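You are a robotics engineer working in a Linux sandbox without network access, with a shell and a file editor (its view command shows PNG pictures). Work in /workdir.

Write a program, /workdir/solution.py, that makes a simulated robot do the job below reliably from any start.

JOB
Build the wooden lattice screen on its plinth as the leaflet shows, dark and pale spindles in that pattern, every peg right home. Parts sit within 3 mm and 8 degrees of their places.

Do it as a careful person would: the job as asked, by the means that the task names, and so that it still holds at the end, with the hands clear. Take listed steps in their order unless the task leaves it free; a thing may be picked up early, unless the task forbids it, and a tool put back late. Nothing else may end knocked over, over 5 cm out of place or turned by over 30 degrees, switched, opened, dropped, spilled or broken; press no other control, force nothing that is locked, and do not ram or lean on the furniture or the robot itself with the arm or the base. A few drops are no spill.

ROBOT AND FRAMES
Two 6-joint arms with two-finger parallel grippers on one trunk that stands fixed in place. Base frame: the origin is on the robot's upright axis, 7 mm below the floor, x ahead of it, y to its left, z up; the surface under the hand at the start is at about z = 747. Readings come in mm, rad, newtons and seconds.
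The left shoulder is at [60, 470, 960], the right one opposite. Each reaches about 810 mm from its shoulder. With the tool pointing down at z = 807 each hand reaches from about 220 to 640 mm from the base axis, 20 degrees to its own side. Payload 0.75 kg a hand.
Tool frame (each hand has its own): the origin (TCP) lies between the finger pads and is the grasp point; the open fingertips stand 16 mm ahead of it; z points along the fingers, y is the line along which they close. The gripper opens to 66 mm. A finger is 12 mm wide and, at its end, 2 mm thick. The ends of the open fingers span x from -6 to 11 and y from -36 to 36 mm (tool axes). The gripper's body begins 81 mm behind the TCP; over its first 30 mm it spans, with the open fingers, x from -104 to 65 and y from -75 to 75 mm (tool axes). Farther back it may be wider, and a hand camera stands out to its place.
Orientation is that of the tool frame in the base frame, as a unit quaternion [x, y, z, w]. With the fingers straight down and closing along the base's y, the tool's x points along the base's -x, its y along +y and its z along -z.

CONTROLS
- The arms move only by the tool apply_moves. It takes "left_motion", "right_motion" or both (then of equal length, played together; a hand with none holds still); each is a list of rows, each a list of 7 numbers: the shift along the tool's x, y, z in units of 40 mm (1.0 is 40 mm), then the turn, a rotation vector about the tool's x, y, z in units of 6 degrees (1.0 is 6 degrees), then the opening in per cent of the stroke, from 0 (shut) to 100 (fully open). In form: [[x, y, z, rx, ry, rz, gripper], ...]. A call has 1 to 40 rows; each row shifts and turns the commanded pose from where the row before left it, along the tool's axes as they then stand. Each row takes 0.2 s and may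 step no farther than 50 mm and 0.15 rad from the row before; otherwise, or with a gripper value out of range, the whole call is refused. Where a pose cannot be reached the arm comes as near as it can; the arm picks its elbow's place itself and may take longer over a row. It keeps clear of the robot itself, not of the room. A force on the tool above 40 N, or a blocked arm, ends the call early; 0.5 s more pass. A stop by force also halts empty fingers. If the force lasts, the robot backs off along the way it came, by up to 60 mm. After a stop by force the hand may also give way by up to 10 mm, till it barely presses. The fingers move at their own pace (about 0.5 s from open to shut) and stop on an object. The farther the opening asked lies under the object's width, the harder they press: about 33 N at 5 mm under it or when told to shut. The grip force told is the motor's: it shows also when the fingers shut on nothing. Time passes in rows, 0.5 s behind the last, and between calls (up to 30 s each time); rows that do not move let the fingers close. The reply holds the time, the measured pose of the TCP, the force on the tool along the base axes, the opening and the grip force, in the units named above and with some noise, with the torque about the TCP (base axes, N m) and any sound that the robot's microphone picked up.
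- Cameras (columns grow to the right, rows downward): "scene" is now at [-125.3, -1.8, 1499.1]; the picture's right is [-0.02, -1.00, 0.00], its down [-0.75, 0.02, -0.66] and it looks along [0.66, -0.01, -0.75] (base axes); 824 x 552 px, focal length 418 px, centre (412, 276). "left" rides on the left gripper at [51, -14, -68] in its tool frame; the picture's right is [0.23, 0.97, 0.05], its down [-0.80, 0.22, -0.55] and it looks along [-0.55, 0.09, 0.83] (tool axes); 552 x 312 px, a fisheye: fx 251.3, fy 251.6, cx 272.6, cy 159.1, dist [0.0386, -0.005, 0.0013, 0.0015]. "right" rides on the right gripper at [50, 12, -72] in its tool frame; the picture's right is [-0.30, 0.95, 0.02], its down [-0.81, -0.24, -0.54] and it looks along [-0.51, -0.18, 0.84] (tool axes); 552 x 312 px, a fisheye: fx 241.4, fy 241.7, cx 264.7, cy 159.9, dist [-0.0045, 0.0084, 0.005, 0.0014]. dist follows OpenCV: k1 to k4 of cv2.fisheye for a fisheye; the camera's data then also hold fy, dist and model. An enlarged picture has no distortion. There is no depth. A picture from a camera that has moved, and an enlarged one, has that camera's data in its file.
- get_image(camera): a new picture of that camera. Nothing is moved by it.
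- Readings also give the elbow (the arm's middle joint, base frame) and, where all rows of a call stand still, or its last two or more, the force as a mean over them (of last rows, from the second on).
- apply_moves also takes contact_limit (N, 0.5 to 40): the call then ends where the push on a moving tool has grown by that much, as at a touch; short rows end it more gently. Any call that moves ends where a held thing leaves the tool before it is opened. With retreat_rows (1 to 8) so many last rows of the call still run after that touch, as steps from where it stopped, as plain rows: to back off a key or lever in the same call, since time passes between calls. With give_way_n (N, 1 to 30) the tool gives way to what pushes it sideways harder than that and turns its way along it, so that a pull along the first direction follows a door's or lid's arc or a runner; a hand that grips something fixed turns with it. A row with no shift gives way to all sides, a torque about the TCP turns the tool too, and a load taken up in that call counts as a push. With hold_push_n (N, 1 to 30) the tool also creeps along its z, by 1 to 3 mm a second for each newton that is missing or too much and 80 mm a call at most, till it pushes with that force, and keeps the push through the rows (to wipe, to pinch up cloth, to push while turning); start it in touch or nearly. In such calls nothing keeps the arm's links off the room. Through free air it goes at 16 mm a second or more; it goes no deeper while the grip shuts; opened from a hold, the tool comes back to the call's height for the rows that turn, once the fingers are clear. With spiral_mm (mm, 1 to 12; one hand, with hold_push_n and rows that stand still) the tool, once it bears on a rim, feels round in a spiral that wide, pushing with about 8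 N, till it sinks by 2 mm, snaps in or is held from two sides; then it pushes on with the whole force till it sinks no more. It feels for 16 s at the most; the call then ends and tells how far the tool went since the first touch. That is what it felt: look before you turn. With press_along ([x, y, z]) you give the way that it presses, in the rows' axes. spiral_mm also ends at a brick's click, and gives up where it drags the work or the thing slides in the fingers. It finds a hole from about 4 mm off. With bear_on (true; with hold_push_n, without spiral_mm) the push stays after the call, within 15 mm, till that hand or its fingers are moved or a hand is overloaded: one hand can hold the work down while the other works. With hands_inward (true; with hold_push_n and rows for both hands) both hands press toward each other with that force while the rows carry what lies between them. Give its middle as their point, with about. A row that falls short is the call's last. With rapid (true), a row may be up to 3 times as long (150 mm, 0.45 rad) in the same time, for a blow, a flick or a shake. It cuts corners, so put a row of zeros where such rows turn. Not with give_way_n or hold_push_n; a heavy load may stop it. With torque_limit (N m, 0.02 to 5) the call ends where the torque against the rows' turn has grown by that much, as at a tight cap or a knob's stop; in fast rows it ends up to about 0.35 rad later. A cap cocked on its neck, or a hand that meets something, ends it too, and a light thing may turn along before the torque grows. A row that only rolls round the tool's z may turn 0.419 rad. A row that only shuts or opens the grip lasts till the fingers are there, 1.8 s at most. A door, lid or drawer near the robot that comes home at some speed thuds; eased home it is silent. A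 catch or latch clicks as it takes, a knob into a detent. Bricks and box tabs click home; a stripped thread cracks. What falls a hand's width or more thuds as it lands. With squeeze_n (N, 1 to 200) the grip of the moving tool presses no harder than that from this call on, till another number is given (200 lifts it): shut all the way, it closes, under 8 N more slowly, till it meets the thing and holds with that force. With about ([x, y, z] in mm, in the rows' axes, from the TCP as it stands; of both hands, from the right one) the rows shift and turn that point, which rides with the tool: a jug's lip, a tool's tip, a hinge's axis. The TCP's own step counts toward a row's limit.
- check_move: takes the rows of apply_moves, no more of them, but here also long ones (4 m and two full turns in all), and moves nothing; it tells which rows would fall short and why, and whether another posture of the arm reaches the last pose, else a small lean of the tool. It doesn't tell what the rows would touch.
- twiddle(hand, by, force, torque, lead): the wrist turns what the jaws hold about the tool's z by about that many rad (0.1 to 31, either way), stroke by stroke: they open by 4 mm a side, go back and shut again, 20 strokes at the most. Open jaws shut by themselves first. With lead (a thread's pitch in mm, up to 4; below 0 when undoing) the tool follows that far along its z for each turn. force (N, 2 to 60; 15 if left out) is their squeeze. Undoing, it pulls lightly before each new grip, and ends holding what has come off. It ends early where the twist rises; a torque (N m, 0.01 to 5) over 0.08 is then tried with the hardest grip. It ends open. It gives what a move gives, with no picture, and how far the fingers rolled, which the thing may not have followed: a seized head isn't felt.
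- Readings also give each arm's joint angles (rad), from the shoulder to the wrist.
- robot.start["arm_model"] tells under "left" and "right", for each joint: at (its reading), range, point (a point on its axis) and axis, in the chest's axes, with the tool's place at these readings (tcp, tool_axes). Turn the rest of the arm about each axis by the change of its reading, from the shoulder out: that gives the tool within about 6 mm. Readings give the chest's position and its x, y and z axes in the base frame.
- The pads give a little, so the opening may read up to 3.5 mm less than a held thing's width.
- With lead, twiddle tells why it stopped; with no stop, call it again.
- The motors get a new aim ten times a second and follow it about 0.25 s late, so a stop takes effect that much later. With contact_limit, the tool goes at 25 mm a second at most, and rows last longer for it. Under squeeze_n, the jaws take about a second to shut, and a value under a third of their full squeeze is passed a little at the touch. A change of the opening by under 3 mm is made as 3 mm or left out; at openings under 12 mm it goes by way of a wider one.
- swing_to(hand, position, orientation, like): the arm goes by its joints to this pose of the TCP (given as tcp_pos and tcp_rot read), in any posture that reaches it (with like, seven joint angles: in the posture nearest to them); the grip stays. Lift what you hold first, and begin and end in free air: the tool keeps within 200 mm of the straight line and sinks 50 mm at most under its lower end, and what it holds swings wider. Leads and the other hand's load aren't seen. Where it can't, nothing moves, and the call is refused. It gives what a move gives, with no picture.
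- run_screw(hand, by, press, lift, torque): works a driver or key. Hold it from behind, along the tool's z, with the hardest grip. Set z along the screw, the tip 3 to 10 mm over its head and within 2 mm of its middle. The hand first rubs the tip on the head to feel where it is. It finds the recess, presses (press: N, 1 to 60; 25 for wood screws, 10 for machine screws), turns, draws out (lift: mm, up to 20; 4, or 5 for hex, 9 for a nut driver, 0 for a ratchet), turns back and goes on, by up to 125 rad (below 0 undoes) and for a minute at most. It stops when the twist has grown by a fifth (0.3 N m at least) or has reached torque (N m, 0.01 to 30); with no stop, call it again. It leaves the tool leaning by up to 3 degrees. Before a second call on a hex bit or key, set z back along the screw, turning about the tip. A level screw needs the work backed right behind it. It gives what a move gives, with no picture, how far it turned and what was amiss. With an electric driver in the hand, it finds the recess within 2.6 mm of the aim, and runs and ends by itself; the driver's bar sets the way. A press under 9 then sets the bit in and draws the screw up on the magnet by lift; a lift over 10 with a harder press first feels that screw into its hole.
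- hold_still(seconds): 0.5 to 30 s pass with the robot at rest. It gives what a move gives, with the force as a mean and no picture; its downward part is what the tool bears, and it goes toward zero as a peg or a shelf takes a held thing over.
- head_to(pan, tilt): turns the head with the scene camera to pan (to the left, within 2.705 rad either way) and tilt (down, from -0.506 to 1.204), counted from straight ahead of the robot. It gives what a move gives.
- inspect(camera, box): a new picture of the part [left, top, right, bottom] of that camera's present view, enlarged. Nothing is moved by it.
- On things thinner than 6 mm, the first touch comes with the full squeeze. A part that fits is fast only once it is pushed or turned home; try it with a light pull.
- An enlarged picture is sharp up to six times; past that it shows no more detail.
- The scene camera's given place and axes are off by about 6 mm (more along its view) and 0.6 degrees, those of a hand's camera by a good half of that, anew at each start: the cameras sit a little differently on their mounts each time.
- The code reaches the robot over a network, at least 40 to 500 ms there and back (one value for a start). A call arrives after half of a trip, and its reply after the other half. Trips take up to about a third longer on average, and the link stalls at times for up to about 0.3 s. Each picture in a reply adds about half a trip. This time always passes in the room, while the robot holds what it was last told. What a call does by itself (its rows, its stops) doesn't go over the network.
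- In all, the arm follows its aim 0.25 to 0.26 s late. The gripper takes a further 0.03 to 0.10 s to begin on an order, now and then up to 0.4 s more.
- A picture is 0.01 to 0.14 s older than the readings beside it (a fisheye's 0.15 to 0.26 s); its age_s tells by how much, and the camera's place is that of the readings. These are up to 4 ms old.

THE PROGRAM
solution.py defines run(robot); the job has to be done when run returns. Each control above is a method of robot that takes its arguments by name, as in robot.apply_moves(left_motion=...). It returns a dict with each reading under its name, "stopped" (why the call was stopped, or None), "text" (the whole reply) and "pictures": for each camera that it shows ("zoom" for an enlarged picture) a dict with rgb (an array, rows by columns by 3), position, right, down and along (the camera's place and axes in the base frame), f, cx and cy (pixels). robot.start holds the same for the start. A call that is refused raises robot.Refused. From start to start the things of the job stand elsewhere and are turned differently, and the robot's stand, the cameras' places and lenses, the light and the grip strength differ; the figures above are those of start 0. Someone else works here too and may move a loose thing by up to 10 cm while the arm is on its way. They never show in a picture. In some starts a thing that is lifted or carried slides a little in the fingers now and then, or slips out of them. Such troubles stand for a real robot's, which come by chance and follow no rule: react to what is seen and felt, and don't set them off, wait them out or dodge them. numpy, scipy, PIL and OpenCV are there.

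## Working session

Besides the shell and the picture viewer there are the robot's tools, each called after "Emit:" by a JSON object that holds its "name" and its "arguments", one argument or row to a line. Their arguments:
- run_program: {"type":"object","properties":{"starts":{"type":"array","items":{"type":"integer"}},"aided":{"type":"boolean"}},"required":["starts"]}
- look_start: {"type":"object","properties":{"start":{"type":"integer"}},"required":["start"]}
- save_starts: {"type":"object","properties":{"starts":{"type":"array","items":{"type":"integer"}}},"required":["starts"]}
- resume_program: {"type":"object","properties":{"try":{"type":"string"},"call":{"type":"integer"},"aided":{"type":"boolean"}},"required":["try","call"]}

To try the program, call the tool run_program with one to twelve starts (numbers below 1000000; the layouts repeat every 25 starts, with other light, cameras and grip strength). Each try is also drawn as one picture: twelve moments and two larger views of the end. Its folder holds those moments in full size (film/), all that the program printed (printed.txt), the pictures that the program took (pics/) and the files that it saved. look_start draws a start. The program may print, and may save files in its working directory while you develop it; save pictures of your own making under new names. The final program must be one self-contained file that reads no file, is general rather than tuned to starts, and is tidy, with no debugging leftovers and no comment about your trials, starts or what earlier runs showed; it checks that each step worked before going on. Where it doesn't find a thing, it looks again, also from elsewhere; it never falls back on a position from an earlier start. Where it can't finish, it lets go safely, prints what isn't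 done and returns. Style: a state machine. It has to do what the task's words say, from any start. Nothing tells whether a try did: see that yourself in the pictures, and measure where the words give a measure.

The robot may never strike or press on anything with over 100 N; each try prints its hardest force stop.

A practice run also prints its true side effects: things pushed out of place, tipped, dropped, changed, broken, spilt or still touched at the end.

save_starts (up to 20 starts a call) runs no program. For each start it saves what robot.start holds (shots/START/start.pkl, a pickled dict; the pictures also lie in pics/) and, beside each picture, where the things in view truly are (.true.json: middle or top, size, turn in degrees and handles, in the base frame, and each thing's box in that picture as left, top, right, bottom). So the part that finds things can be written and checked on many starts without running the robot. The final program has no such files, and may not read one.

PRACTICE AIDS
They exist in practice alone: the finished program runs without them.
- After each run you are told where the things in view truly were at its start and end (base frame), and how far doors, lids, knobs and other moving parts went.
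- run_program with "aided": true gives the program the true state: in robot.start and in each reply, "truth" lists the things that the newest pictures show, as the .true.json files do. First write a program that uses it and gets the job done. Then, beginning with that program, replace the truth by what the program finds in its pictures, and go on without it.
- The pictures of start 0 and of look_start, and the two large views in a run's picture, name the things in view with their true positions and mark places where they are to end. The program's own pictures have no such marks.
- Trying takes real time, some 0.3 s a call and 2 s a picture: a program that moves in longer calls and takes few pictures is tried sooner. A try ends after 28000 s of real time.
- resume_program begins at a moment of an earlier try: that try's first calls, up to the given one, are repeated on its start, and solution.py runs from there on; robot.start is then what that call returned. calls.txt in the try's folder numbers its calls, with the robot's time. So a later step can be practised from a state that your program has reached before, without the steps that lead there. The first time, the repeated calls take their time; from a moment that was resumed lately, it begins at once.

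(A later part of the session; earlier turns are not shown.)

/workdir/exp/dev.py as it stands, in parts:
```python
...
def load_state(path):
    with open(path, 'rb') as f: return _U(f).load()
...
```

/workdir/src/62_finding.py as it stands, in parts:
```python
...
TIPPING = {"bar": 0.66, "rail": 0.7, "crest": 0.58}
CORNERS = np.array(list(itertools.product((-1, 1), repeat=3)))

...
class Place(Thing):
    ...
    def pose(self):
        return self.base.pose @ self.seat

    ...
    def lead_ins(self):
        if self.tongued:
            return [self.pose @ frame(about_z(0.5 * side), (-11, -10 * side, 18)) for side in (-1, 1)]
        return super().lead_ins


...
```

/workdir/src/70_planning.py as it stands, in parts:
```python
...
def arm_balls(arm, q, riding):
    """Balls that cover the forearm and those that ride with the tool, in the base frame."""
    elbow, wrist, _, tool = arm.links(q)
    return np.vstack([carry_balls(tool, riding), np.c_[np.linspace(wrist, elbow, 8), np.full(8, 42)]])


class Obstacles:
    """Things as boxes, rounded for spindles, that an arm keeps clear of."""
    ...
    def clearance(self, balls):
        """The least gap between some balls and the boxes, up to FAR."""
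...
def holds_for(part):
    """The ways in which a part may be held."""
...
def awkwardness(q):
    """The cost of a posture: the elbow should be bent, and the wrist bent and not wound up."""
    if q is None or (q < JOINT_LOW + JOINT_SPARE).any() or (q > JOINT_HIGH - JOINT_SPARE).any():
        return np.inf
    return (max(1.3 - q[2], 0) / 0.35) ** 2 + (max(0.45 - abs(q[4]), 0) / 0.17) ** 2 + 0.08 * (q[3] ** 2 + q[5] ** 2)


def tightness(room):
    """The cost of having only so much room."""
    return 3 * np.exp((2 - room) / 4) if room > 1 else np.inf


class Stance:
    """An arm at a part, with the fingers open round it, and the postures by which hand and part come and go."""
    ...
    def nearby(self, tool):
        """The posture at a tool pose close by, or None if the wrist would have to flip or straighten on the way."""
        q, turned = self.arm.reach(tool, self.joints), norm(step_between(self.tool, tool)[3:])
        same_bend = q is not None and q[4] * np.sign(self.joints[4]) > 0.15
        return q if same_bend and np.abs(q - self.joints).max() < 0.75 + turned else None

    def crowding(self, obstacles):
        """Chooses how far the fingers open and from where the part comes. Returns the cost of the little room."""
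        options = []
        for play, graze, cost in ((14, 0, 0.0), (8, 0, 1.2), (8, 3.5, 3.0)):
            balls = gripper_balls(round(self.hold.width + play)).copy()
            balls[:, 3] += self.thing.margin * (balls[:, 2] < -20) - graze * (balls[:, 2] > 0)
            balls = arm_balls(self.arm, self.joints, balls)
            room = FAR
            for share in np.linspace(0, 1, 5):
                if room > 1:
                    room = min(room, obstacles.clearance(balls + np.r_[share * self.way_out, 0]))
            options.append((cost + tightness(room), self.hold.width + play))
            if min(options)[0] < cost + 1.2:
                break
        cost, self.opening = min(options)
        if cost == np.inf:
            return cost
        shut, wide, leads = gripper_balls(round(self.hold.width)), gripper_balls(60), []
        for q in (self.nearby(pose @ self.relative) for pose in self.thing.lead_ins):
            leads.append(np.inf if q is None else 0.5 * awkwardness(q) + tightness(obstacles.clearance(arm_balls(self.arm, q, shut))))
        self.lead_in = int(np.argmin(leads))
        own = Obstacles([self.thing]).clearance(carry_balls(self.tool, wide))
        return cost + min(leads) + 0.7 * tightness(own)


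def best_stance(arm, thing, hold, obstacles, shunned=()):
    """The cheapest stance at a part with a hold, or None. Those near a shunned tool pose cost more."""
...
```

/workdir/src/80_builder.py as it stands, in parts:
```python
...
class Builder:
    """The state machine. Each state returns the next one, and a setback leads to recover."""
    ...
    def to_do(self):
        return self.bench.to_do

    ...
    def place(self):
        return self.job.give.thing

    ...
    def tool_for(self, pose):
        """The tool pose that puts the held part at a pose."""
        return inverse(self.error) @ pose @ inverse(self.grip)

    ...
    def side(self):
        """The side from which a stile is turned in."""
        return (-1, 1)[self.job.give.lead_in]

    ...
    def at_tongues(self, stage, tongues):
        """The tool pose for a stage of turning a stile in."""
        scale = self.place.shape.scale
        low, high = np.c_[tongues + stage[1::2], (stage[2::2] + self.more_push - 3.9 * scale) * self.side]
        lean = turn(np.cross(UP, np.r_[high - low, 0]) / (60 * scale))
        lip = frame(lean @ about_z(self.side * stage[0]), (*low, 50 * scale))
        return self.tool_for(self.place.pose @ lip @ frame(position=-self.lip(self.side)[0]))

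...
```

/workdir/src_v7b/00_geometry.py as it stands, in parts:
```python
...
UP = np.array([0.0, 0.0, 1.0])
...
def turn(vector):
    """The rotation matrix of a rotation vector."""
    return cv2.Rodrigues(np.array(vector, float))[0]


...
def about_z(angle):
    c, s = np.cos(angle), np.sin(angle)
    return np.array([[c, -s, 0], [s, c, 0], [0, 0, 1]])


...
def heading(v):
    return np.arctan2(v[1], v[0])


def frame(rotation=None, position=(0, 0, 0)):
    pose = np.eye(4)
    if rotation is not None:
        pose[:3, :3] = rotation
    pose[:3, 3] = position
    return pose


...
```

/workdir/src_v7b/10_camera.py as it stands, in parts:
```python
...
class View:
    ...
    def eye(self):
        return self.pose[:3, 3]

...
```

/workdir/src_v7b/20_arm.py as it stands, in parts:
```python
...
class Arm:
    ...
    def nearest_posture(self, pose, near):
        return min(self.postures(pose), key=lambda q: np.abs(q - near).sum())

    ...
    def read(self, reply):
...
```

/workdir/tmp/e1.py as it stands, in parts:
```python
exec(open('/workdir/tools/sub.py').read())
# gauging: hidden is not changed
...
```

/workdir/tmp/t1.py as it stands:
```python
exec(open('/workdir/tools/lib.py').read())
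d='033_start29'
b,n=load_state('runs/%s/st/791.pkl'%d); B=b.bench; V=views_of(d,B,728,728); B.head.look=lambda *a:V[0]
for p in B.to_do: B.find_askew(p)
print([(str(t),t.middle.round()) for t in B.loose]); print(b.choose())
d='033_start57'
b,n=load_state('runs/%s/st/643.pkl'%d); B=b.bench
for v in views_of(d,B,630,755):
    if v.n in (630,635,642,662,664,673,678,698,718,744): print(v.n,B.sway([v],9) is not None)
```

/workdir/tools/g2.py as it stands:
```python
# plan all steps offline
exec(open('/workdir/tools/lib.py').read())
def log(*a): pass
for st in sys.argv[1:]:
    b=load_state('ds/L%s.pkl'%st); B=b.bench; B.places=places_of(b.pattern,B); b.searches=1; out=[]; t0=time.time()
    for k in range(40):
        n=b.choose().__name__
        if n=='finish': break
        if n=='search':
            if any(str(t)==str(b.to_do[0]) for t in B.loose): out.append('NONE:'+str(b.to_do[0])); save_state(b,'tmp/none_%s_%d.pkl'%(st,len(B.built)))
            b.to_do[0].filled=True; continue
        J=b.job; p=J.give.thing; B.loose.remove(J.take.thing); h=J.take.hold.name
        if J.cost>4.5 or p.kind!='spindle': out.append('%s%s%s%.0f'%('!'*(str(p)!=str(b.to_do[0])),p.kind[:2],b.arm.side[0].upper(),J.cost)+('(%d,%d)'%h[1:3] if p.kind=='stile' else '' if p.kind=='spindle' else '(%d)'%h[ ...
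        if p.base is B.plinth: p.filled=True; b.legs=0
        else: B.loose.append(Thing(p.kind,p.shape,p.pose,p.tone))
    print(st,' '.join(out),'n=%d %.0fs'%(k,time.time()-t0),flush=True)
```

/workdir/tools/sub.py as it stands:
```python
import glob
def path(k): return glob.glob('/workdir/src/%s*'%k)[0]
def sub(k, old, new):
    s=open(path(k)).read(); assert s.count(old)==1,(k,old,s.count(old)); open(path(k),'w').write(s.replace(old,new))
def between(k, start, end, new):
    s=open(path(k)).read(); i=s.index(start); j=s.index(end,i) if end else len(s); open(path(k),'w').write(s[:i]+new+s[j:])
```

```bash
cd /workdir && ls tmp/none_17*; cat > tmp/t3.py <<'E'
exec(open('/workdir/tools/lib.py').read())
b=load_state('tmp/none_17_16.pkl'); B=b.bench; pl=b.to_do[0]; part=[t for t in B.loose if t.kind=='stile'][0]
O=Obstacles([t for t in B.things if t is not part]); print(pl.middle, part.middle, np.degrees(heading(pl.pose[:3,0])))
for h in holds_for(part):
  for a in B.arms:
    s=Stance(a,pl,h,np.eye(4))
    if s.cost<np.inf:
        t=best_stance(a,part,h,O); g=best_stance(a,pl,h,O)
        print(h.name[0][2],h.name[1:3],a.side,'%.1f'%s.cost,s.joints,[a.nearest_posture(p@s.relative,s.joints)[2:5] for p in pl.lead_ins],'give',g and round(g.cost,1),'take',t and round(t.cost,1))
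E
python3 tmp/t3.py | sed 's/array//g'
```

```text
tmp/none_17_16.pkl
[618.54  -5.17 849.63] [ 658.45 -250.74  843.81] 109.90501648225215
142 (-65, 0) left 2.1 [0.54 1.01 0.83 1.21 0.66 1.69] [([0.2 , 1.1 , 1.31]), ([0.99, 0.24, 0.12])] give None take None
142 (-80, 0) left 1.4 [0.52 1.05 0.95 1.81 0.71 1.12] [([0.2 , 1.39, 1.27]), ([1.13, 3.04, 0.31])] give None take None
142 (-65, 90) right 0.9 [ 0.81  0.9   1.05 -1.35  0.43 -1.6 ] [([ 0.35, -1.08,  1.12]), ([ 1.09, -1.93, -0.22])] give None take 0.5
142 (-80, 90) right 0.6 [ 0.83  0.94  1.16 -2.15  0.57 -0.82] [([ 0.58, -1.48,  1.08]), ([ 1.21, -0.61, -0.42])] give None take 0.5
142 (70, 180) left 1.9 [ 0.53  1.01  0.87  1.4   0.65 -1.64] [([0.2 , 1.19, 1.29]), ([1.04, 2.06, 0.03])] give None take None
142 (70, 270) right 0.8 [ 0.82  0.9   1.09 -1.64  0.44  1.82] [([ 0.45, -1.21,  1.09]), ([ 1.13, -1.35, -0.23])] give None take 0.8
105 (-50, 90) right 2.4 [ 0.79  1.    0.81 -0.62  0.6  -2.31] [([ 0.2 , -0.77,  1.23]), ([ 0.83, -2.79, -0.51])] give None take 0.7
105 (-65, 90) right 0.9 [ 0.81  0.96  1.06 -1.5   0.42 -1.44] [([ 0.41, -1.12,  1.08]), ([ 1.1 , -1.61, -0.21])] give None take 0.5
105 (-80, 90) right 0.6 [ 0.83  1.02  1.14 -2.22  0.6  -0.74] [([ 0.55, -1.5 ,  1.07]), ([ 1.2 , -0.54, -0.47])] give None take None
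105 (70, 270) right 0.6 [ 0.82  0.97  1.09  1.36 -0.45 -1.17] [([ 0.47,  1.89, -1.06]), ([1.14, 2.06, 0.25])] give None take 0.8
```

```bash
cd /workdir && cat > tmp/e.py <<'E'
exec(open('/workdir/tools/sub.py').read())
sub('62','''[self.pose @ frame(about_z(0.5 * side), (-11, -10 * side, 18)) for side in (-1, 1)]''','''[self.pose @ frame(about_z(0.5 * share), (-11, -10 * share, 18)) for share in TURN_SHARES]''')
sub('62','CORNERS =','''# A stile may be turned in from either side, by the whole turn or else by a share of it.
TURN_SHARES = (-1.0, 1.0, -0.68, 0.68)
CORNERS =''')
between('70','        for q in (self.nearby(pose @ self.relative)','        self.lead_in =','''        for k, q in enumerate(self.nearby(pose @ self.relative) for pose in self.thing.lead_ins):
            room = 0 if q is None else obstacles.clearance(arm_balls(self.arm, q, shut))
            leads.append(0.5 * awkwardness(q) + tightness(room) + 2 * (k // 2))
''')
sub('80','''        return (-1, 1)[self.job.give.lead_in]''','''        return np.sign(TURN_SHARES[self.job.give.lead_in])''')
between('80','        scale = self.place.shape.scale\n        low, high','        return self.tool_for(self.place.pose @ lip','''        scale, angle = self.place.shape.scale, stage[0] * TURN_SHARES[self.job.give.lead_in]
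        depths = stage[1::2] - 4.6 * (stage[0] - abs(angle))
        low, high = np.c_[tongues + depths, (stage[2::2] + self.more_push - 3.9 * scale) * self.side]
        lean = turn(np.cross(UP, np.r_[high - low, 0]) / (60 * scale))
        lip = frame(lean @ about_z(angle), (*low, 50 * scale))
''')
E
python3 tmp/e.py; (python3 tools/g2.py 17 9 & python3 tools/g2.py 20 23; wait) | cut -c1-200; cat >> exp/t1.py <<'E'
_topple=run
def run(robot):
    if int(os.getcwd().split('start')[-1])<24: _topple(robot)
    else: Builder(robot).run()
E
cat tools/build.py; python3 tools/build.py dev exp/t1.py; cp -r src src_v8
```

```text
17 baL2(-26) baL3(-26) spR6> stL1(-24,180) stR6(-80,90) raL4(-60) crR5(-12)> crL2(-12) n=24 34s
20 baR1(-26) baR1(-26) spL13s_ !raL2(-20)> spL21sk_ spL7s> stR3(20,180) stL12(-50,90)_ stR5(70,270) raR1(0) crR1(12) n=24 45s
9 baR1(-26) baR2(26) spL6> stL7(-12,180)> stL5(-65,270) stR0(-24,180) raL5(-20)> raR2(0) crR1(0) n=24 31s
23 baL1(-26) baR6(-26)> baL2(-26) !raL2(-40)> spL6 stL1(0,0) stR5(-12,180)> stR3(-65,90) raL2(-20) crR3(-12)> crL1(-12) n=22 32s
import sys,glob,re
# build.py final | build.py dev [exp.py]
mode=sys.argv[1]
parts=[open(f).read().strip('\n') for f in sorted(glob.glob('/workdir/src/*.py'))]
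s='\n\n\n'.join(parts)+'\n'
if mode=='final':
    s=''.join(l for l in s.splitlines(True) if not l.lstrip().startswith('log(') and '# DEV' not in l)
else:
    s+='\n\n'+open('/workdir/exp/dev.py').read()
    for f in sys.argv[2:]: s+='\n\n'+open(f).read()
    s+='\nrun = dev_wrap(run)\n'
compile(s,'solution.py','exec')
open('/workdir/solution.py','w').write(s)
```

Emit:
{"name": "run_program", "arguments": {
  "starts": [3,22,67,70,48,49,46,59,56,54,64,60]
}}

```text
start 3: the program ran to its end; ended at 557 s after 364 calls; force stops 0; side effects: none; picture: runs/035_start3/film.png
truly, at the start (base frame, mm): screen plinth middle [542.0, -109.0, 757.0], turned -97.0 degrees; grooved stile middle [506.0, 193.0, 849.0], turned 155.0 degrees; grooved stile middle [377.0, -433.0, 849.0], turned -90.0 degrees; dark spindle middle [325.0, -312.0, 773.0], turned 63.0 degrees; pale spindle middle [510.0, 293.0, 773.0], turned 84.0 degrees; pale spindle middle [563.0, 327.0, 773.0], turned -135.0 degrees; dark spindle middle [519.0, -403.0, 778.0], turned 142.0 degrees; turned bar middle [376.0, -59.0, 755.0], turned 83.0 degrees; pale spindle middle [285.0, -355.0, 773.0], turned 55.0 degrees; dark spindle middle [441.0, 258.0, 773.0], turned 6.0 degrees; dark spindle middle [421.0, -335.0, 773.0], turned -43.0 degrees; pale spindle middle [629.0, 144.0, 773.0], turned 17.0 degrees; turned bar middle [441.0, -57.0, 755.0], turned 65.0 degrees; dark spindle middle [495.0, -349.0, 773.0], turned -117.0 degrees; pale spindle middle [543.0, 137.0, 759.0], turned -8.0 degrees; pale spindle middle [463.0, -504.0, 773.0], turned 180.0 degrees
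truly, at the end (base frame, mm): screen plinth middle [543.0, -108.0, 757.0], turned -97.0 degrees; grooved stile middle [506.0, 193.0, 849.0], turned 155.0 degrees; grooved stile middle [377.0, -433.0, 849.0], turned -90.0 degrees; dark spindle middle [325.0, -312.0, 773.0], turned 63.0 degrees; pale spindle middle [510.0, 293.0, 773.0], turned 84.0 degrees; pale spindle middle [563.0, 327.0, 773.0], turned -135.0 degrees; dark spindle middle [519.0, -403.0, 778.0], turned 142.0 degrees; turned bar middle [351.0, -68.0, 755.0], turned 78.0 degrees; pale spindle middle [285.0, -355.0, 773.0], turned 55.0 degrees; dark spindle middle [441.0, 258.0, 773.0], turned 6.0 degrees; dark spindle middle [421.0, -335.0, 773.0], turned -43.0 degrees; pale spindle middle [629.0, 144.0, 773.0], turned 17.0 degrees; turned bar middle [441.0, -57.0, 755.0], turned 65.0 degrees; dark spindle middle [495.0, -349.0, 773.0], turned -117.0 degrees; pale spindle middle [542.0, 135.0, 755.0], turned 2.0 degrees; pale spindle middle [463.0, -504.0, 773.0], turned 180.0 degrees

start 22: the program ran to its end; ended at 394 s after 260 calls; force stops 0; side effects: none; picture: runs/035_start22/film.png
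truly, at the start (base frame, mm): screen plinth middle [470.0, -12.0, 764.0], turned 97.0 degrees; grooved stile middle [525.0, 302.0, 853.0], turned -89.0 degrees; grooved stile middle [363.0, -373.0, 853.0], turned -87.0 degrees; dark spindle middle [336.0, -293.0, 780.0], turned 106.0 degrees; pale spindle middle [250.0, 306.0, 780.0], turned 170.0 degrees; pale spindle middle [342.0, 356.0, 780.0], turned -56.0 degrees; dark spindle middle [547.0, -322.0, 778.0], turned 164.0 degrees; turned bar middle [275.0, -33.0, 762.0], turned 91.0 degrees; pale spindle middle [381.0, -456.0, 780.0], turned 20.0 degrees; dark spindle middle [294.0, 242.0, 780.0], turned 45.0 degrees; dark spindle middle [422.0, -273.0, 774.0], turned 36.0 degrees; pale spindle middle [475.0, 213.0, 780.0], turned -117.0 degrees; turned bar middle [336.0, -54.0, 762.0], turned 85.0 degrees; dark spindle middle [439.0, -369.0, 787.0], turned 93.0 degrees; pale spindle middle [390.0, 213.0, 780.0], turned 54.0 degrees; pale spindle middle [457.0, -407.0, 780.0], turned -179.0 degrees
truly, at the end (base frame, mm): screen plinth middle [470.0, -12.0, 764.0], turned 97.0 degrees; grooved stile middle [525.0, 302.0, 853.0], turned -89.0 degrees; grooved stile middle [363.0, -373.0, 853.0], turned -87.0 degrees; dark spindle middle [336.0, -293.0, 780.0], turned 106.0 degrees; pale spindle middle [250.0, 306.0, 780.0], turned 170.0 degrees; pale spindle middle [342.0, 356.0, 780.0], turned -56.0 degrees; dark spindle middle [547.0, -322.0, 778.0], turned 164.0 degrees; turned bar middle [275.0, -33.0, 762.0], turned 91.0 degrees; pale spindle middle [381.0, -456.0, 780.0], turned 20.0 degrees; dark spindle middle [294.0, 242.0, 780.0], turned 45.0 degrees; dark spindle middle [390.0, -275.0, 762.0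], turned 91.0 degrees; pale spindle middle [475.0, 213.0, 780.0], turned -117.0 degrees; turned bar middle [380.0, -197.0, 762.0], turned 2.0 degrees; dark spindle middle [439.0, -369.0, 787.0], turned 93.0 degrees; pale spindle middle [390.0, 213.0, 780.0], turned 54.0 degrees; pale spindle middle [457.0, -407.0, 780.0], turned -179.0 degrees

start 67: the program ran to its end; ended at 1333 s after 884 calls; force stops 0; side effects: none; picture: runs/035_start67/film.png
truly, at the start (base frame, mm): screen plinth middle [566.0, 109.0, 756.0], turned -70.0 degrees; grooved stile middle [420.0, 386.0, 846.0], turned -146.0 degrees; grooved stile middle [649.0, -253.0, 846.0], turned 66.0 degrees; dark spindle middle [473.0, -174.0, 780.0], turned 59.0 degrees; pale spindle middle [458.0, 502.0, 772.0], turned -85.0 degrees; pale spindle middle [503.0, 530.0, 762.0], turned 66.0 degrees; dark spindle middle [505.0, -245.0, 780.0], turned -114.0 degrees; turned bar middle [376.0, 54.0, 754.0], turned -81.0 degrees; pale spindle middle [376.0, -225.0, 772.0], turned -124.0 degrees; dark spindle middle [615.0, 425.0, 780.0], turned -46.0 degrees; dark spindle middle [526.0, -198.0, 780.0], turned -114.0 degrees; pale spindle middle [475.0, 430.0, 770.0], turned 174.0 degrees; turned bar middle [431.0, 72.0, 754.0], turned 95.0 degrees; dark spindle middle [587.0, -164.0, 754.0], turned -24.0 degrees; pale spindle middle [563.0, 406.0, 777.0], turned 139.0 degrees; pale spindle middle [557.0, -269.0, 780.0], turned -114.0 degrees
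truly, at the end (base frame, mm): screen plinth middle [566.0, 109.0, 756.0], turned -70.0 degrees; grooved stile middle [420.0, 386.0, 846.0], turned -146.0 degrees; grooved stile middle [649.0, -252.0, 846.0], turned 66.0 degrees; dark spindle middle [575.0, 86.0, 844.0], turned 95.0 degrees; pale spindle middle [575.0, 86.0, 786.0], turned -85.0 degrees; pale spindle middle [558.0, 133.0, 786.0], turned -14.0 degrees; dark spindle middle [593.0, 39.0, 901.0], turned -114.0 degrees; turned bar middle [567.0, 109.0, 872.0], turned -70.0 degrees; pale spindle middle [592.0, 39.0, 844.0], turned -135.0 degrees; dark spindle middle [541.0, 180.0, 786.0], turned -77.0 degrees; dark spindle middle [558.0, 133.0, 844.0], turned -15.0 degrees; pale spindle middle [540.0, 180.0, 844.0], turned 105.0 degrees; turned bar middle [566.0, 109.0, 815.0], turned 110.0 degrees; dark spindle middle [587.0, -164.0, 754.0], turned -24.0 degrees; pale spindle middle [670.0, 50.0, 754.0], turned 0.0 degrees; pale spindle middle [575.0, 86.0, 901.0], turned -65.0 degrees
In state review: parts have left their places.
The screen is not finished. Not in place: pale spindle, dark spindle, stile, stile, rail, crest

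start 70: the program ran to its end; ended at 1945 s after 1248 calls; force stops 0; side effects: none; picture: runs/035_start70/film.png
truly, at the start (base frame, mm): screen plinth middle [487.0, -200.0, 765.0], turned -95.0 degrees; grooved stile middle [637.0, 124.0, 855.0], turned 33.0 degrees; grooved stile middle [487.0, -455.0, 855.0], turned 104.0 degrees; dark spindle middle [290.0, -443.0, 781.0], turned 91.0 degrees; pale spindle middle [399.0, 203.0, 781.0], turned 131.0 degrees; pale spindle middle [519.0, 213.0, 781.0], turned -130.0 degrees; dark spindle middle [338.0, -593.0, 781.0], turned -17.0 degrees; turned bar middle [293.0, -133.0, 763.0], turned 76.0 degrees; pale spindle middle [256.0, -493.0, 781.0], turned 125.0 degrees; dark spindle middle [478.0, 137.0, 779.0], turned 6.0 degrees; dark spindle middle [358.0, -491.0, 789.0], turned -159.0 degrees; pale spindle middle [597.0, 28.0, 763.0], turned 174.0 degrees; turned bar middle [354.0, -171.0, 763.0], turned 69.0 degrees; dark spindle middle [413.0, -475.0, 789.0], turned 132.0 degrees; pale spindle middle [508.0, 39.0, 770.0], turned -179.0 degrees; pale spindle middle [431.0, -569.0, 781.0], turned -71.0 degrees
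truly, at the end (base frame, mm): screen plinth middle [487.0, -200.0, 765.0], turned -95.0 degrees; grooved stile middle [477.0, -324.0, 862.0], turned 85.0 degrees; grooved stile middle [498.0, -76.0, 862.0], turned -95.0 degrees; dark spindle middle [481.0, -274.0, 795.0], turned 54.0 degrees; pale spindle middle [493.0, -126.0, 853.0], turned 135.0 degrees; pale spindle middle [481.0, -275.0, 853.0], turned 174.0 degrees; dark spindle middle [493.0, -126.0, 795.0], turned 88.0 degrees; turned bar middle [487.0, -201.0, 881.0], turned 85.0 degrees; pale spindle middle [485.0, -225.0, 795.0], turned 89.0 degrees; dark spindle middle [481.0, -275.0, 910.0], turned -170.0 degrees; dark spindle middle [485.0, -225.0, 853.0], turned -144.0 degrees; pale spindle middle [485.0, -225.0, 910.0], turned 161.0 degrees; turned bar middle [487.0, -200.0, 824.0], turned 85.0 degrees; dark spindle middle [489.0, -176.0, 853.0], turned -151.0 degrees; pale spindle middle [490.0, -176.0, 910.0], turned -30.0 degrees; pale spindle middle [489.0, -175.0, 795.0], turned -2.0 degrees
In state lift: the bar does not sit in the fingers.
In state try_again: the stile does not go home.
In state try_again: the stile does not go home.
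In state try_again: the stile does not go home.
In state try_again: the stile does not go home.
The lattice screen is built.

start 48: the program ran to its end; ended at 1691 s after 1186 calls; force stops 0; side effects: none; picture: runs/035_start48/film.png
truly, at the start (base frame, mm): screen plinth middle [458.0, 40.0, 760.0], turned -63.0 degrees; grooved stile middle [307.0, 306.0, 853.0], turned -166.0 degrees; grooved stile middle [451.0, -302.0, 853.0], turned -85.0 degrees; dark spindle middle [465.0, -213.0, 777.0], turned 54.0 degrees; pale spindle middle [501.0, 342.0, 785.0], turned 101.0 degrees; pale spindle middle [443.0, 331.0, 785.0], turned 101.0 degrees; dark spindle middle [544.0, -331.0, 777.0], turned 85.0 degrees; turned bar middle [327.0, 18.0, 758.0], turned 110.0 degrees; pale spindle middle [452.0, -380.0, 777.0], turned -147.0 degrees; dark spindle middle [338.0, 280.0, 777.0], turned 42.0 degrees; dark spindle middle [589.0, -290.0, 785.0], turned 95.0 degrees; pale spindle middle [552.0, 319.0, 777.0], turned 130.0 degrees; turned bar middle [373.0, 6.0, 758.0], turned 105.0 degrees; dark spindle middle [576.0, -190.0, 777.0], turned 157.0 degrees; pale spindle middle [429.0, 406.0, 782.0], turned -150.0 degrees; pale spindle middle [474.0, -297.0, 775.0], turned 6.0 degrees
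truly, at the end (base frame, mm): screen plinth middle [458.0, 40.0, 760.0], turned -63.0 degrees; grooved stile middle [401.0, 154.0, 860.0], turned -63.0 degrees; grooved stile middle [516.0, -75.0, 860.0], turned 117.0 degrees; dark spindle middle [447.0, 62.0, 851.0], turned 131.0 degrees; pale spindle middle [470.0, 17.0, 792.0], turned 39.0 degrees; pale spindle middle [447.0, 63.0, 792.0], turned 78.0 degrees; dark spindle middle [470.0, 16.0, 851.0], turned 42.0 degrees; turned bar middle [458.0, 39.0, 821.0], turned 117.0 degrees; pale spindle middle [493.0, -30.0, 851.0], turned -130.0 degrees; dark spindle middle [492.0, -29.0, 910.0], turned -80.0 degrees; dark spindle middle [424.0, 108.0, 792.0], turned 177.0 degrees; pale spindle middle [424.0, 108.0, 851.0], turned 177.0 degrees; turned bar middle [458.0, 39.0, 880.0], turned 117.0 degrees; dark spindle middle [493.0, -29.0, 792.0], turned 133.0 degrees; pale spindle middle [470.0, 16.0, 910.0], turned -114.0 degrees; pale spindle middle [447.0, 62.0, 910.0], turned 161.0 degrees
In state approach: the bar is no longer where it was.
The lattice screen is built.

start 49: the program ran to its end; ended at 1293 s after 834 calls; force stops 0; side effects: none; picture: runs/035_start49/film.png
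truly, at the start (base frame, mm): screen plinth middle [519.0, 9.0, 766.0], turned -81.0 degrees; grooved stile middle [553.0, 378.0, 859.0], turned -76.0 degrees; grooved stile middle [456.0, -355.0, 859.0], turned -101.0 degrees; dark spindle middle [434.0, -248.0, 783.0], turned -77.0 degrees; pale spindle middle [263.0, 338.0, 783.0], turned 30.0 degrees; pale spindle middle [308.0, 330.0, 783.0], turned 116.0 degrees; dark spindle middle [633.0, -233.0, 764.0], turned -159.0 degrees; turned bar middle [339.0, -4.0, 764.0], turned 97.0 degrees; pale spindle middle [404.0, -378.0, 783.0], turned -27.0 degrees; dark spindle middle [293.0, 251.0, 783.0], turned 39.0 degrees; dark spindle middle [565.0, -316.0, 788.0], turned -171.0 degrees; pale spindle middle [485.0, 336.0, 788.0], turned -169.0 degrees; turned bar middle [432.0, -5.0, 764.0], turned 98.0 degrees; dark spindle middle [494.0, -349.0, 781.0], turned -171.0 degrees; pale spindle middle [397.0, 252.0, 783.0], turned 42.0 degrees; pale spindle middle [640.0, -375.0, 783.0], turned 144.0 degrees
truly, at the end (base frame, mm): screen plinth middle [519.0, 9.0, 766.0], turned -81.0 degrees; grooved stile middle [597.0, 338.0, 86.0], turned -82.0 degrees; grooved stile middle [456.0, -355.0, 859.0], turned -101.0 degrees; dark spindle middle [531.0, -66.0, 916.0], turned -168.0 degrees; pale spindle middle [515.0, 35.0, 916.0], turned 119.0 degrees; pale spindle middle [507.0, 86.0, 857.0], turned -136.0 degrees; dark spindle middle [515.0, 35.0, 857.0], turned -78.0 degrees; turned bar middle [519.0, 10.0, 886.0], turned 99.0 degrees; pale spindle middle [523.0, -16.0, 798.0], turned 46.0 degrees; dark spindle middle [523.0, -16.0, 857.0], turned 141.0 degrees; dark spindle middle [531.0, -67.0, 798.0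], turned 126.0 degrees; pale spindle middle [523.0, -15.0, 916.0], turned 160.0 degrees; turned bar middle [519.0, 9.0, 827.0], turned 99.0 degrees; dark spindle middle [506.0, 86.0, 916.0], turned -112.0 degrees; pale spindle middle [516.0, 35.0, 798.0], turned 82.0 degrees; pale spindle middle [531.0, -66.0, 857.0], turned 134.0 degrees
In state lift: the stile does not sit in the fingers.
In state align: the stile does not sit in the fingers.
In state align: the stile does not sit in the fingers.
In state align: the stile does not sit in the fingers.
In state align: the stile does not sit in the fingers.
In state align: the stile does not sit in the fingers.
In state align: the stile does not sit in the fingers.
In state align: the stile does not sit in the fingers.
In state align: the stile does not sit in the fingers.
In state align: the stile does not sit in the fingers.
The screen is not finished. Not in place: stile, stile, rail, crest

start 46: the program ran to its end; ended at 1095 s after 852 calls; force stops 0; side effects: none; picture: runs/035_start46/film.png
truly, at the start (base frame, mm): screen plinth middle [485.0, -10.0, 762.0], turned -102.0 degrees; grooved stile middle [393.0, 242.0, 854.0], turned -29.0 degrees; grooved stile middle [411.0, -375.0, 854.0], turned -78.0 degrees; dark spindle middle [595.0, -309.0, 783.0], turned -13.0 degrees; pale spindle middle [402.0, 406.0, 778.0], turned -95.0 degrees; pale spindle middle [525.0, 278.0, 786.0], turned 166.0 degrees; dark spindle middle [531.0, -320.0, 783.0], turned -177.0 degrees; turned bar middle [314.0, -11.0, 760.0], turned -89.0 degrees; pale spindle middle [428.0, -424.0, 778.0], turned -89.0 degrees; dark spindle middle [341.0, 285.0, 778.0], turned -117.0 degrees; dark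 spindle middle [556.0, -400.0, 760.0], turned 12.0 degrees; pale spindle middle [559.0, 245.0, 778.0], turned 133.0 degrees; turned bar middle [275.0, -268.0, 760.0], turned -91.0 degrees; dark spindle middle [488.0, -359.0, 786.0], turned -53.0 degrees; pale spindle middle [511.0, 329.0, 786.0], turned 161.0 degrees; pale spindle middle [483.0, -416.0, 778.0], turned -11.0 degrees
truly, at the end (base frame, mm): screen plinth middle [484.0, -10.0, 762.0], turned -102.0 degrees; grooved stile middle [510.0, 115.0, 860.0], turned -102.0 degrees; grooved stile middle [459.0, -134.0, 860.0], turned 79.0 degrees; dark spindle middle [469.0, -84.0, 793.0], turned 5.0 degrees; pale spindle middle [490.0, 15.0, 793.0], turned -136.0 degrees; pale spindle middle [489.0, 15.0, 910.0], turned -147.0 degrees; dark spindle middle [479.0, -35.0, 851.0], turned -54.0 degrees; turned bar middle [484.0, -10.0, 822.0], turned -102.0 degrees; pale spindle middle [469.0, -85.0, 851.0], turned -28.0 degrees; dark spindle middle [500.0, 65.0, 793.0], turned -179.0 degrees; dark spindle middle [469.0, -85.0, 910.0], turned -76.0 degrees; pale spindle middle [479.0, -35.0, 910.0], turned 161.0 degrees; turned bar middle [484.0, -10.0, 880.0], turned -102.0 degrees; dark spindle middle [499.0, 64.0, 910.0], turned -84.0 degrees; pale spindle middle [500.0, 64.0, 851.0], turned 109.0 degrees; pale spindle middle [479.0, -35.0, 793.0], turned -54.0 degrees
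The lattice screen is built.

start 59: the program ran to its end; ended at 1500 s after 939 calls; force stops 0; side effects: none; picture: runs/035_start59/film.png
truly, at the start (base frame, mm): screen plinth middle [515.0, -140.0, 765.0], turned -101.0 degrees; grooved stile middle [387.0, 217.0, 857.0], turned 75.0 degrees; grooved stile middle [335.0, -421.0, 857.0], turned -180.0 degrees; dark spindle middle [526.0, -457.0, 789.0], turned -93.0 degrees; pale spindle middle [338.0, 179.0, 763.0], turned 2.0 degrees; pale spindle middle [448.0, 285.0, 781.0], turned 177.0 degrees; dark spindle middle [413.0, -535.0, 781.0], turned 142.0 degrees; turned bar middle [265.0, -72.0, 763.0], turned -99.0 degrees; pale spindle middle [337.0, -518.0, 781.0], turned 19.0 degrees; dark spindle middle [395.0, 161.0, 781.0], turned 158.0 degrees; dark spindle middle [456.0, -419.0, 786.0], turned 141.0 degrees; pale spindle middle [487.0, 293.0, 763.0], turned 158.0 degrees; turned bar middle [371.0, -44.0, 763.0], turned -128.0 degrees; dark spindle middle [472.0, -370.0, 786.0], turned 19.0 degrees; pale spindle middle [459.0, 152.0, 781.0], turned -83.0 degrees; pale spindle middle [550.0, -485.0, 781.0], turned 146.0 degrees
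truly, at the end (base frame, mm): screen plinth middle [514.0, -140.0, 765.0], turned -101.0 degrees; grooved stile middle [538.0, -16.0, 863.0], turned -101.0 degrees; grooved stile middle [491.0, -265.0, 863.0], turned 79.0 degrees; dark spindle middle [500.0, -215.0, 796.0], turned -76.0 degrees; pale spindle middle [529.0, -66.0, 854.0], turned 103.0 degrees; pale spindle middle [519.0, -116.0, 912.0], turned -141.0 degrees; dark spindle middle [528.0, -66.0, 796.0], turned -90.0 degrees; turned bar middle [514.0, -141.0, 883.0], turned 79.0 degrees; pale spindle middle [509.0, -165.0, 796.0], turned 20.0 degrees; dark spindle middle [528.0, -66.0, 912.0], turned 146.0 degrees; dark spindle middle [509.0, -165.0, 854.0], turned 180.0 degrees; pale spindle middle [509.0, -165.0, 912.0], turned -76.0 degrees; turned bar middle [514.0, -140.0, 825.0], turned -101.0 degrees; dark spindle middle [519.0, -116.0, 854.0], turned -23.0 degrees; pale spindle middle [500.0, -215.0, 854.0], turned -94.0 degrees; pale spindle middle [519.0, -116.0, 796.0], turned -125.0 degrees
The lattice screen is built.

start 56: the program ran to its end; ended at 1293 s after 955 calls; force stops 0; side effects: none; picture: runs/035_start56/film.png
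truly, at the start (base frame, mm): screen plinth middle [512.0, 55.0, 765.0], turned -89.0 degrees; grooved stile middle [360.0, 297.0, 855.0], turned 108.0 degrees; grooved stile middle [480.0, -313.0, 855.0], turned -74.0 degrees; dark spindle middle [379.0, -291.0, 781.0], turned -127.0 degrees; pale spindle middle [318.0, 405.0, 763.0], turned -86.0 degrees; pale spindle middle [487.0, 340.0, 789.0], turned 108.0 degrees; dark spindle middle [594.0, -225.0, 789.0], turned 106.0 degrees; turned bar middle [318.0, -75.0, 763.0], turned -67.0 degrees; pale spindle middle [400.0, -344.0, 781.0], turned 22.0 degrees; dark spindle middle [311.0, 297.0, 781.0], turned 137.0 degrees; dark spindle middle [524.0, -217.0, 781.0], turned -65.0 degrees; pale spindle middle [384.0, 415.0, 763.0], turned 18.0 degrees; turned bar middle [372.0, 62.0, 763.0], turned 106.0 degrees; dark spindle middle [584.0, -184.0, 766.0], turned 17.0 degrees; pale spindle middle [471.0, 389.0, 789.0], turned -64.0 degrees; pale spindle middle [587.0, -371.0, 781.0], turned 2.0 degrees
truly, at the end (base frame, mm): screen plinth middle [512.0, 56.0, 765.0], turned -89.0 degrees; grooved stile middle [510.0, 180.0, 862.0], turned -89.0 degrees; grooved stile middle [514.0, -69.0, 862.0], turned 91.0 degrees; dark spindle middle [512.0, 31.0, 853.0], turned -165.0 degrees; pale spindle middle [511.0, 130.0, 853.0], turned -34.0 degrees; pale spindle middle [513.0, 31.0, 796.0], turned 130.0 degrees; dark spindle middle [513.0, -19.0, 796.0], turned 137.0 degrees; turned bar middle [512.0, 55.0, 824.0], turned -89.0 degrees; pale spindle middle [513.0, -19.0, 853.0], turned 85.0 degrees; dark spindle middle [511.0, 130.0, 796.0], turned -157.0 degrees; dark spindle middle [513.0, -19.0, 910.0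], turned -116.0 degrees; pale spindle middle [512.0, 31.0, 910.0], turned 15.0 degrees; turned bar middle [512.0, 55.0, 881.0], turned 91.0 degrees; dark spindle middle [511.0, 130.0, 910.0], turned 166.0 degrees; pale spindle middle [512.0, 80.0, 796.0], turned -134.0 degrees; pale spindle middle [512.0, 80.0, 910.0], turned 74.0 degrees
In state approach: the bar is no longer where it was.
The lattice screen is built.

start 54: the program ran to its end; ended at 1429 s after 924 calls; force stops 0; side effects: none; picture: runs/035_start54/film.png
truly, at the start (base frame, mm): screen plinth middle [522.0, 20.0, 752.0], turned 72.0 degrees; grooved stile middle [592.0, 378.0, 839.0], turned 111.0 degrees; grooved stile middle [584.0, -270.0, 839.0], turned 83.0 degrees; dark spindle middle [370.0, -255.0, 768.0], turned -82.0 degrees; pale spindle middle [350.0, 354.0, 768.0], turned 94.0 degrees; pale spindle middle [434.0, 426.0, 768.0], turned 100.0 degrees; dark spindle middle [450.0, -304.0, 775.0], turned -97.0 degrees; turned bar middle [319.0, 31.0, 750.0], turned 85.0 degrees; pale spindle middle [401.0, -386.0, 768.0], turned 79.0 degrees; dark spindle middle [305.0, 317.0, 768.0], turned -150.0 degrees; dark spindle middle [435.0, -219.0, 768.0], turned -7.0 degrees; pale spindle middle [527.0, 317.0, 775.0], turned 82.0 degrees; turned bar middle [404.0, 5.0, 750.0], turned 83.0 degrees; dark spindle middle [525.0, -229.0, 768.0], turned -4.0 degrees; pale spindle middle [481.0, 274.0, 759.0], turned 170.0 degrees; pale spindle middle [568.0, -388.0, 751.0], turned 166.0 degrees
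truly, at the end (base frame, mm): screen plinth middle [520.0, 21.0, 752.0], turned 72.0 degrees; grooved stile middle [557.0, 135.0, 846.0], turned -108.0 degrees; grooved stile middle [483.0, -93.0, 846.0], turned 72.0 degrees; dark spindle middle [512.0, -2.0, 837.0], turned -34.0 degrees; pale spindle middle [527.0, 44.0, 782.0], turned 126.0 degrees; pale spindle middle [512.0, -2.0, 782.0], turned 41.0 degrees; dark spindle middle [542.0, 89.0, 892.0], turned -15.0 degrees; turned bar middle [520.0, 20.0, 865.0], turned 72.0 degrees; pale spindle middle [497.0, -48.0, 837.0], turned 150.0 degrees; dark spindle middle [542.0, 89.0, 782.0], turned -179.0 degrees; dark spindle middle [498.0, -48.0, 782.0], turned -33.0 degrees; pale spindle middle [542.0, 89.0, 837.0], turned 23.0 degrees; turned bar middle [520.0, 21.0, 809.0], turned 72.0 degrees; dark spindle middle [498.0, -48.0, 892.0], turned -11.0 degrees; pale spindle middle [527.0, 44.0, 892.0], turned 136.0 degrees; pale spindle middle [513.0, -2.0, 892.0], turned -43.0 degrees
The lattice screen is built.

start 64: the program ran to its end; ended at 1065 s after 838 calls; force stops 0; side effects: none; picture: runs/035_start64/film.png
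truly, at the start (base frame, mm): screen plinth middle [499.0, -32.0, 768.0], turned -93.0 degrees; grooved stile middle [448.0, 258.0, 855.0], turned -55.0 degrees; grooved stile middle [335.0, -338.0, 855.0], turned 7.0 degrees; dark spindle middle [308.0, -300.0, 783.0], turned -32.0 degrees; pale spindle middle [481.0, 345.0, 783.0], turned -161.0 degrees; pale spindle middle [573.0, 220.0, 791.0], turned 73.0 degrees; dark spindle middle [354.0, -417.0, 783.0], turned -35.0 degrees; turned bar middle [341.0, -66.0, 766.0], turned -103.0 degrees; pale spindle middle [277.0, -403.0, 783.0], turned -105.0 degrees; dark spindle middle [451.0, 212.0, 783.0], turned 103.0 degrees; dark spindle middle [443.0, -296.0, 766.0], turned 112.0 degrees; pale spindle middle [464.0, 359.0, 766.0], turned -16.0 degrees; turned bar middle [267.0, -110.0, 766.0], turned -98.0 degrees; dark spindle middle [408.0, -330.0, 782.0], turned 168.0 degrees; pale spindle middle [587.0, 268.0, 791.0], turned 50.0 degrees; pale spindle middle [395.0, -284.0, 766.0], turned 177.0 degrees
truly, at the end (base frame, mm): screen plinth middle [499.0, -32.0, 768.0], turned -93.0 degrees; grooved stile middle [506.0, 88.0, 861.0], turned -93.0 degrees; grooved stile middle [493.0, -152.0, 861.0], turned 87.0 degrees; dark spindle middle [501.0, -8.0, 853.0], turned 95.0 degrees; pale spindle middle [496.0, -105.0, 853.0], turned 115.0 degrees; pale spindle middle [503.0, 40.0, 853.0], turned 91.0 degrees; dark spindle middle [495.0, -104.0, 797.0], turned -61.0 degrees; turned bar middle [499.0, -32.0, 880.0], turned -93.0 degrees; pale spindle middle [498.0, -56.0, 797.0], turned -147.0 degrees; dark spindle middle [498.0, -57.0, 853.0], turned 21.0 degrees; dark spindle middle [496.0, -104.0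, 908.0], turned 20.0 degrees; pale spindle middle [501.0, -8.0, 908.0], turned -29.0 degrees; turned bar middle [499.0, -32.0, 825.0], turned 87.0 degrees; dark spindle middle [503.0, 40.0, 908.0], turned 21.0 degrees; pale spindle middle [501.0, -8.0, 797.0], turned 58.0 degrees; pale spindle middle [498.0, -56.0, 908.0], turned -53.0 degrees
The lattice screen is built.

start 60: the program ran to its end; ended at 1206 s after 952 calls; force stops 0; side effects: none; picture: runs/035_start60/film.png
truly, at the start (base frame, mm): screen plinth middle [532.0, 62.0, 755.0], turned -83.0 degrees; grooved stile middle [346.0, 345.0, 845.0], turned 49.0 degrees; grooved stile middle [523.0, -305.0, 845.0], turned 84.0 degrees; dark spindle middle [426.0, -254.0, 771.0], turned -97.0 degrees; pale spindle middle [264.0, 351.0, 771.0], turned -68.0 degrees; pale spindle middle [474.0, 327.0, 776.0], turned 39.0 degrees; turned bar middle [326.0, 54.0, 753.0], turned -90.0 degrees; pale spindle middle [496.0, -338.0, 771.0], turned -32.0 degrees; dark spindle middle [499.0, 405.0, 770.0], turned -179.0 degrees; dark spindle middle [613.0, -220.0, 776.0], turned 61.0 degrees; pale spindle middle [420.0, 400.0, 779.0], turned 92.0 degrees; turned bar middle [407.0, 50.0, 753.0], turned 98.0 degrees; dark spindle middle [538.0, -263.0, 776.0], turned -170.0 degrees; pale spindle middle [449.0, 459.0, 753.0], turned -174.0 degrees; pale spindle middle [662.0, -320.0, 771.0], turned -160.0 degrees; dark spindle middle [538.0, 447.0, 754.0], turned 149.0 degrees
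truly, at the end (base frame, mm): screen plinth middle [532.0, 62.0, 755.0], turned -83.0 degrees; grooved stile middle [517.0, 185.0, 852.0], turned -82.0 degrees; grooved stile middle [548.0, -61.0, 852.0], turned 97.0 degrees; dark spindle middle [542.0, -12.0, 786.0], turned -62.0 degrees; pale spindle middle [523.0, 136.0, 843.0], turned -21.0 degrees; pale spindle middle [535.0, 38.0, 786.0], turned 87.0 degrees; dark spindle middle [523.0, 136.0, 900.0], turned 79.0 degrees; turned bar middle [532.0, 61.0, 871.0], turned -83.0 degrees; pale spindle middle [542.0, -12.0, 843.0], turned 5.0 degrees; dark spindle middle [523.0, 136.0, 786.0], turned -178.0 degrees; dark spindle middle [529.0, 86.0, 843.0], turned 103.0 degrees; pale spindle middle [529.0, 87.0, 786.0], turned 121.0 degrees; turned bar middle [532.0, 62.0, 814.0], turned 97.0 degrees; dark spindle middle [541.0, -12.0, 900.0], turned -82.0 degrees; pale spindle middle [535.0, 37.0, 900.0], turned -107.0 degrees; pale spindle middle [529.0, 86.0, 900.0], turned -124.0 degrees
The lattice screen is built.
```

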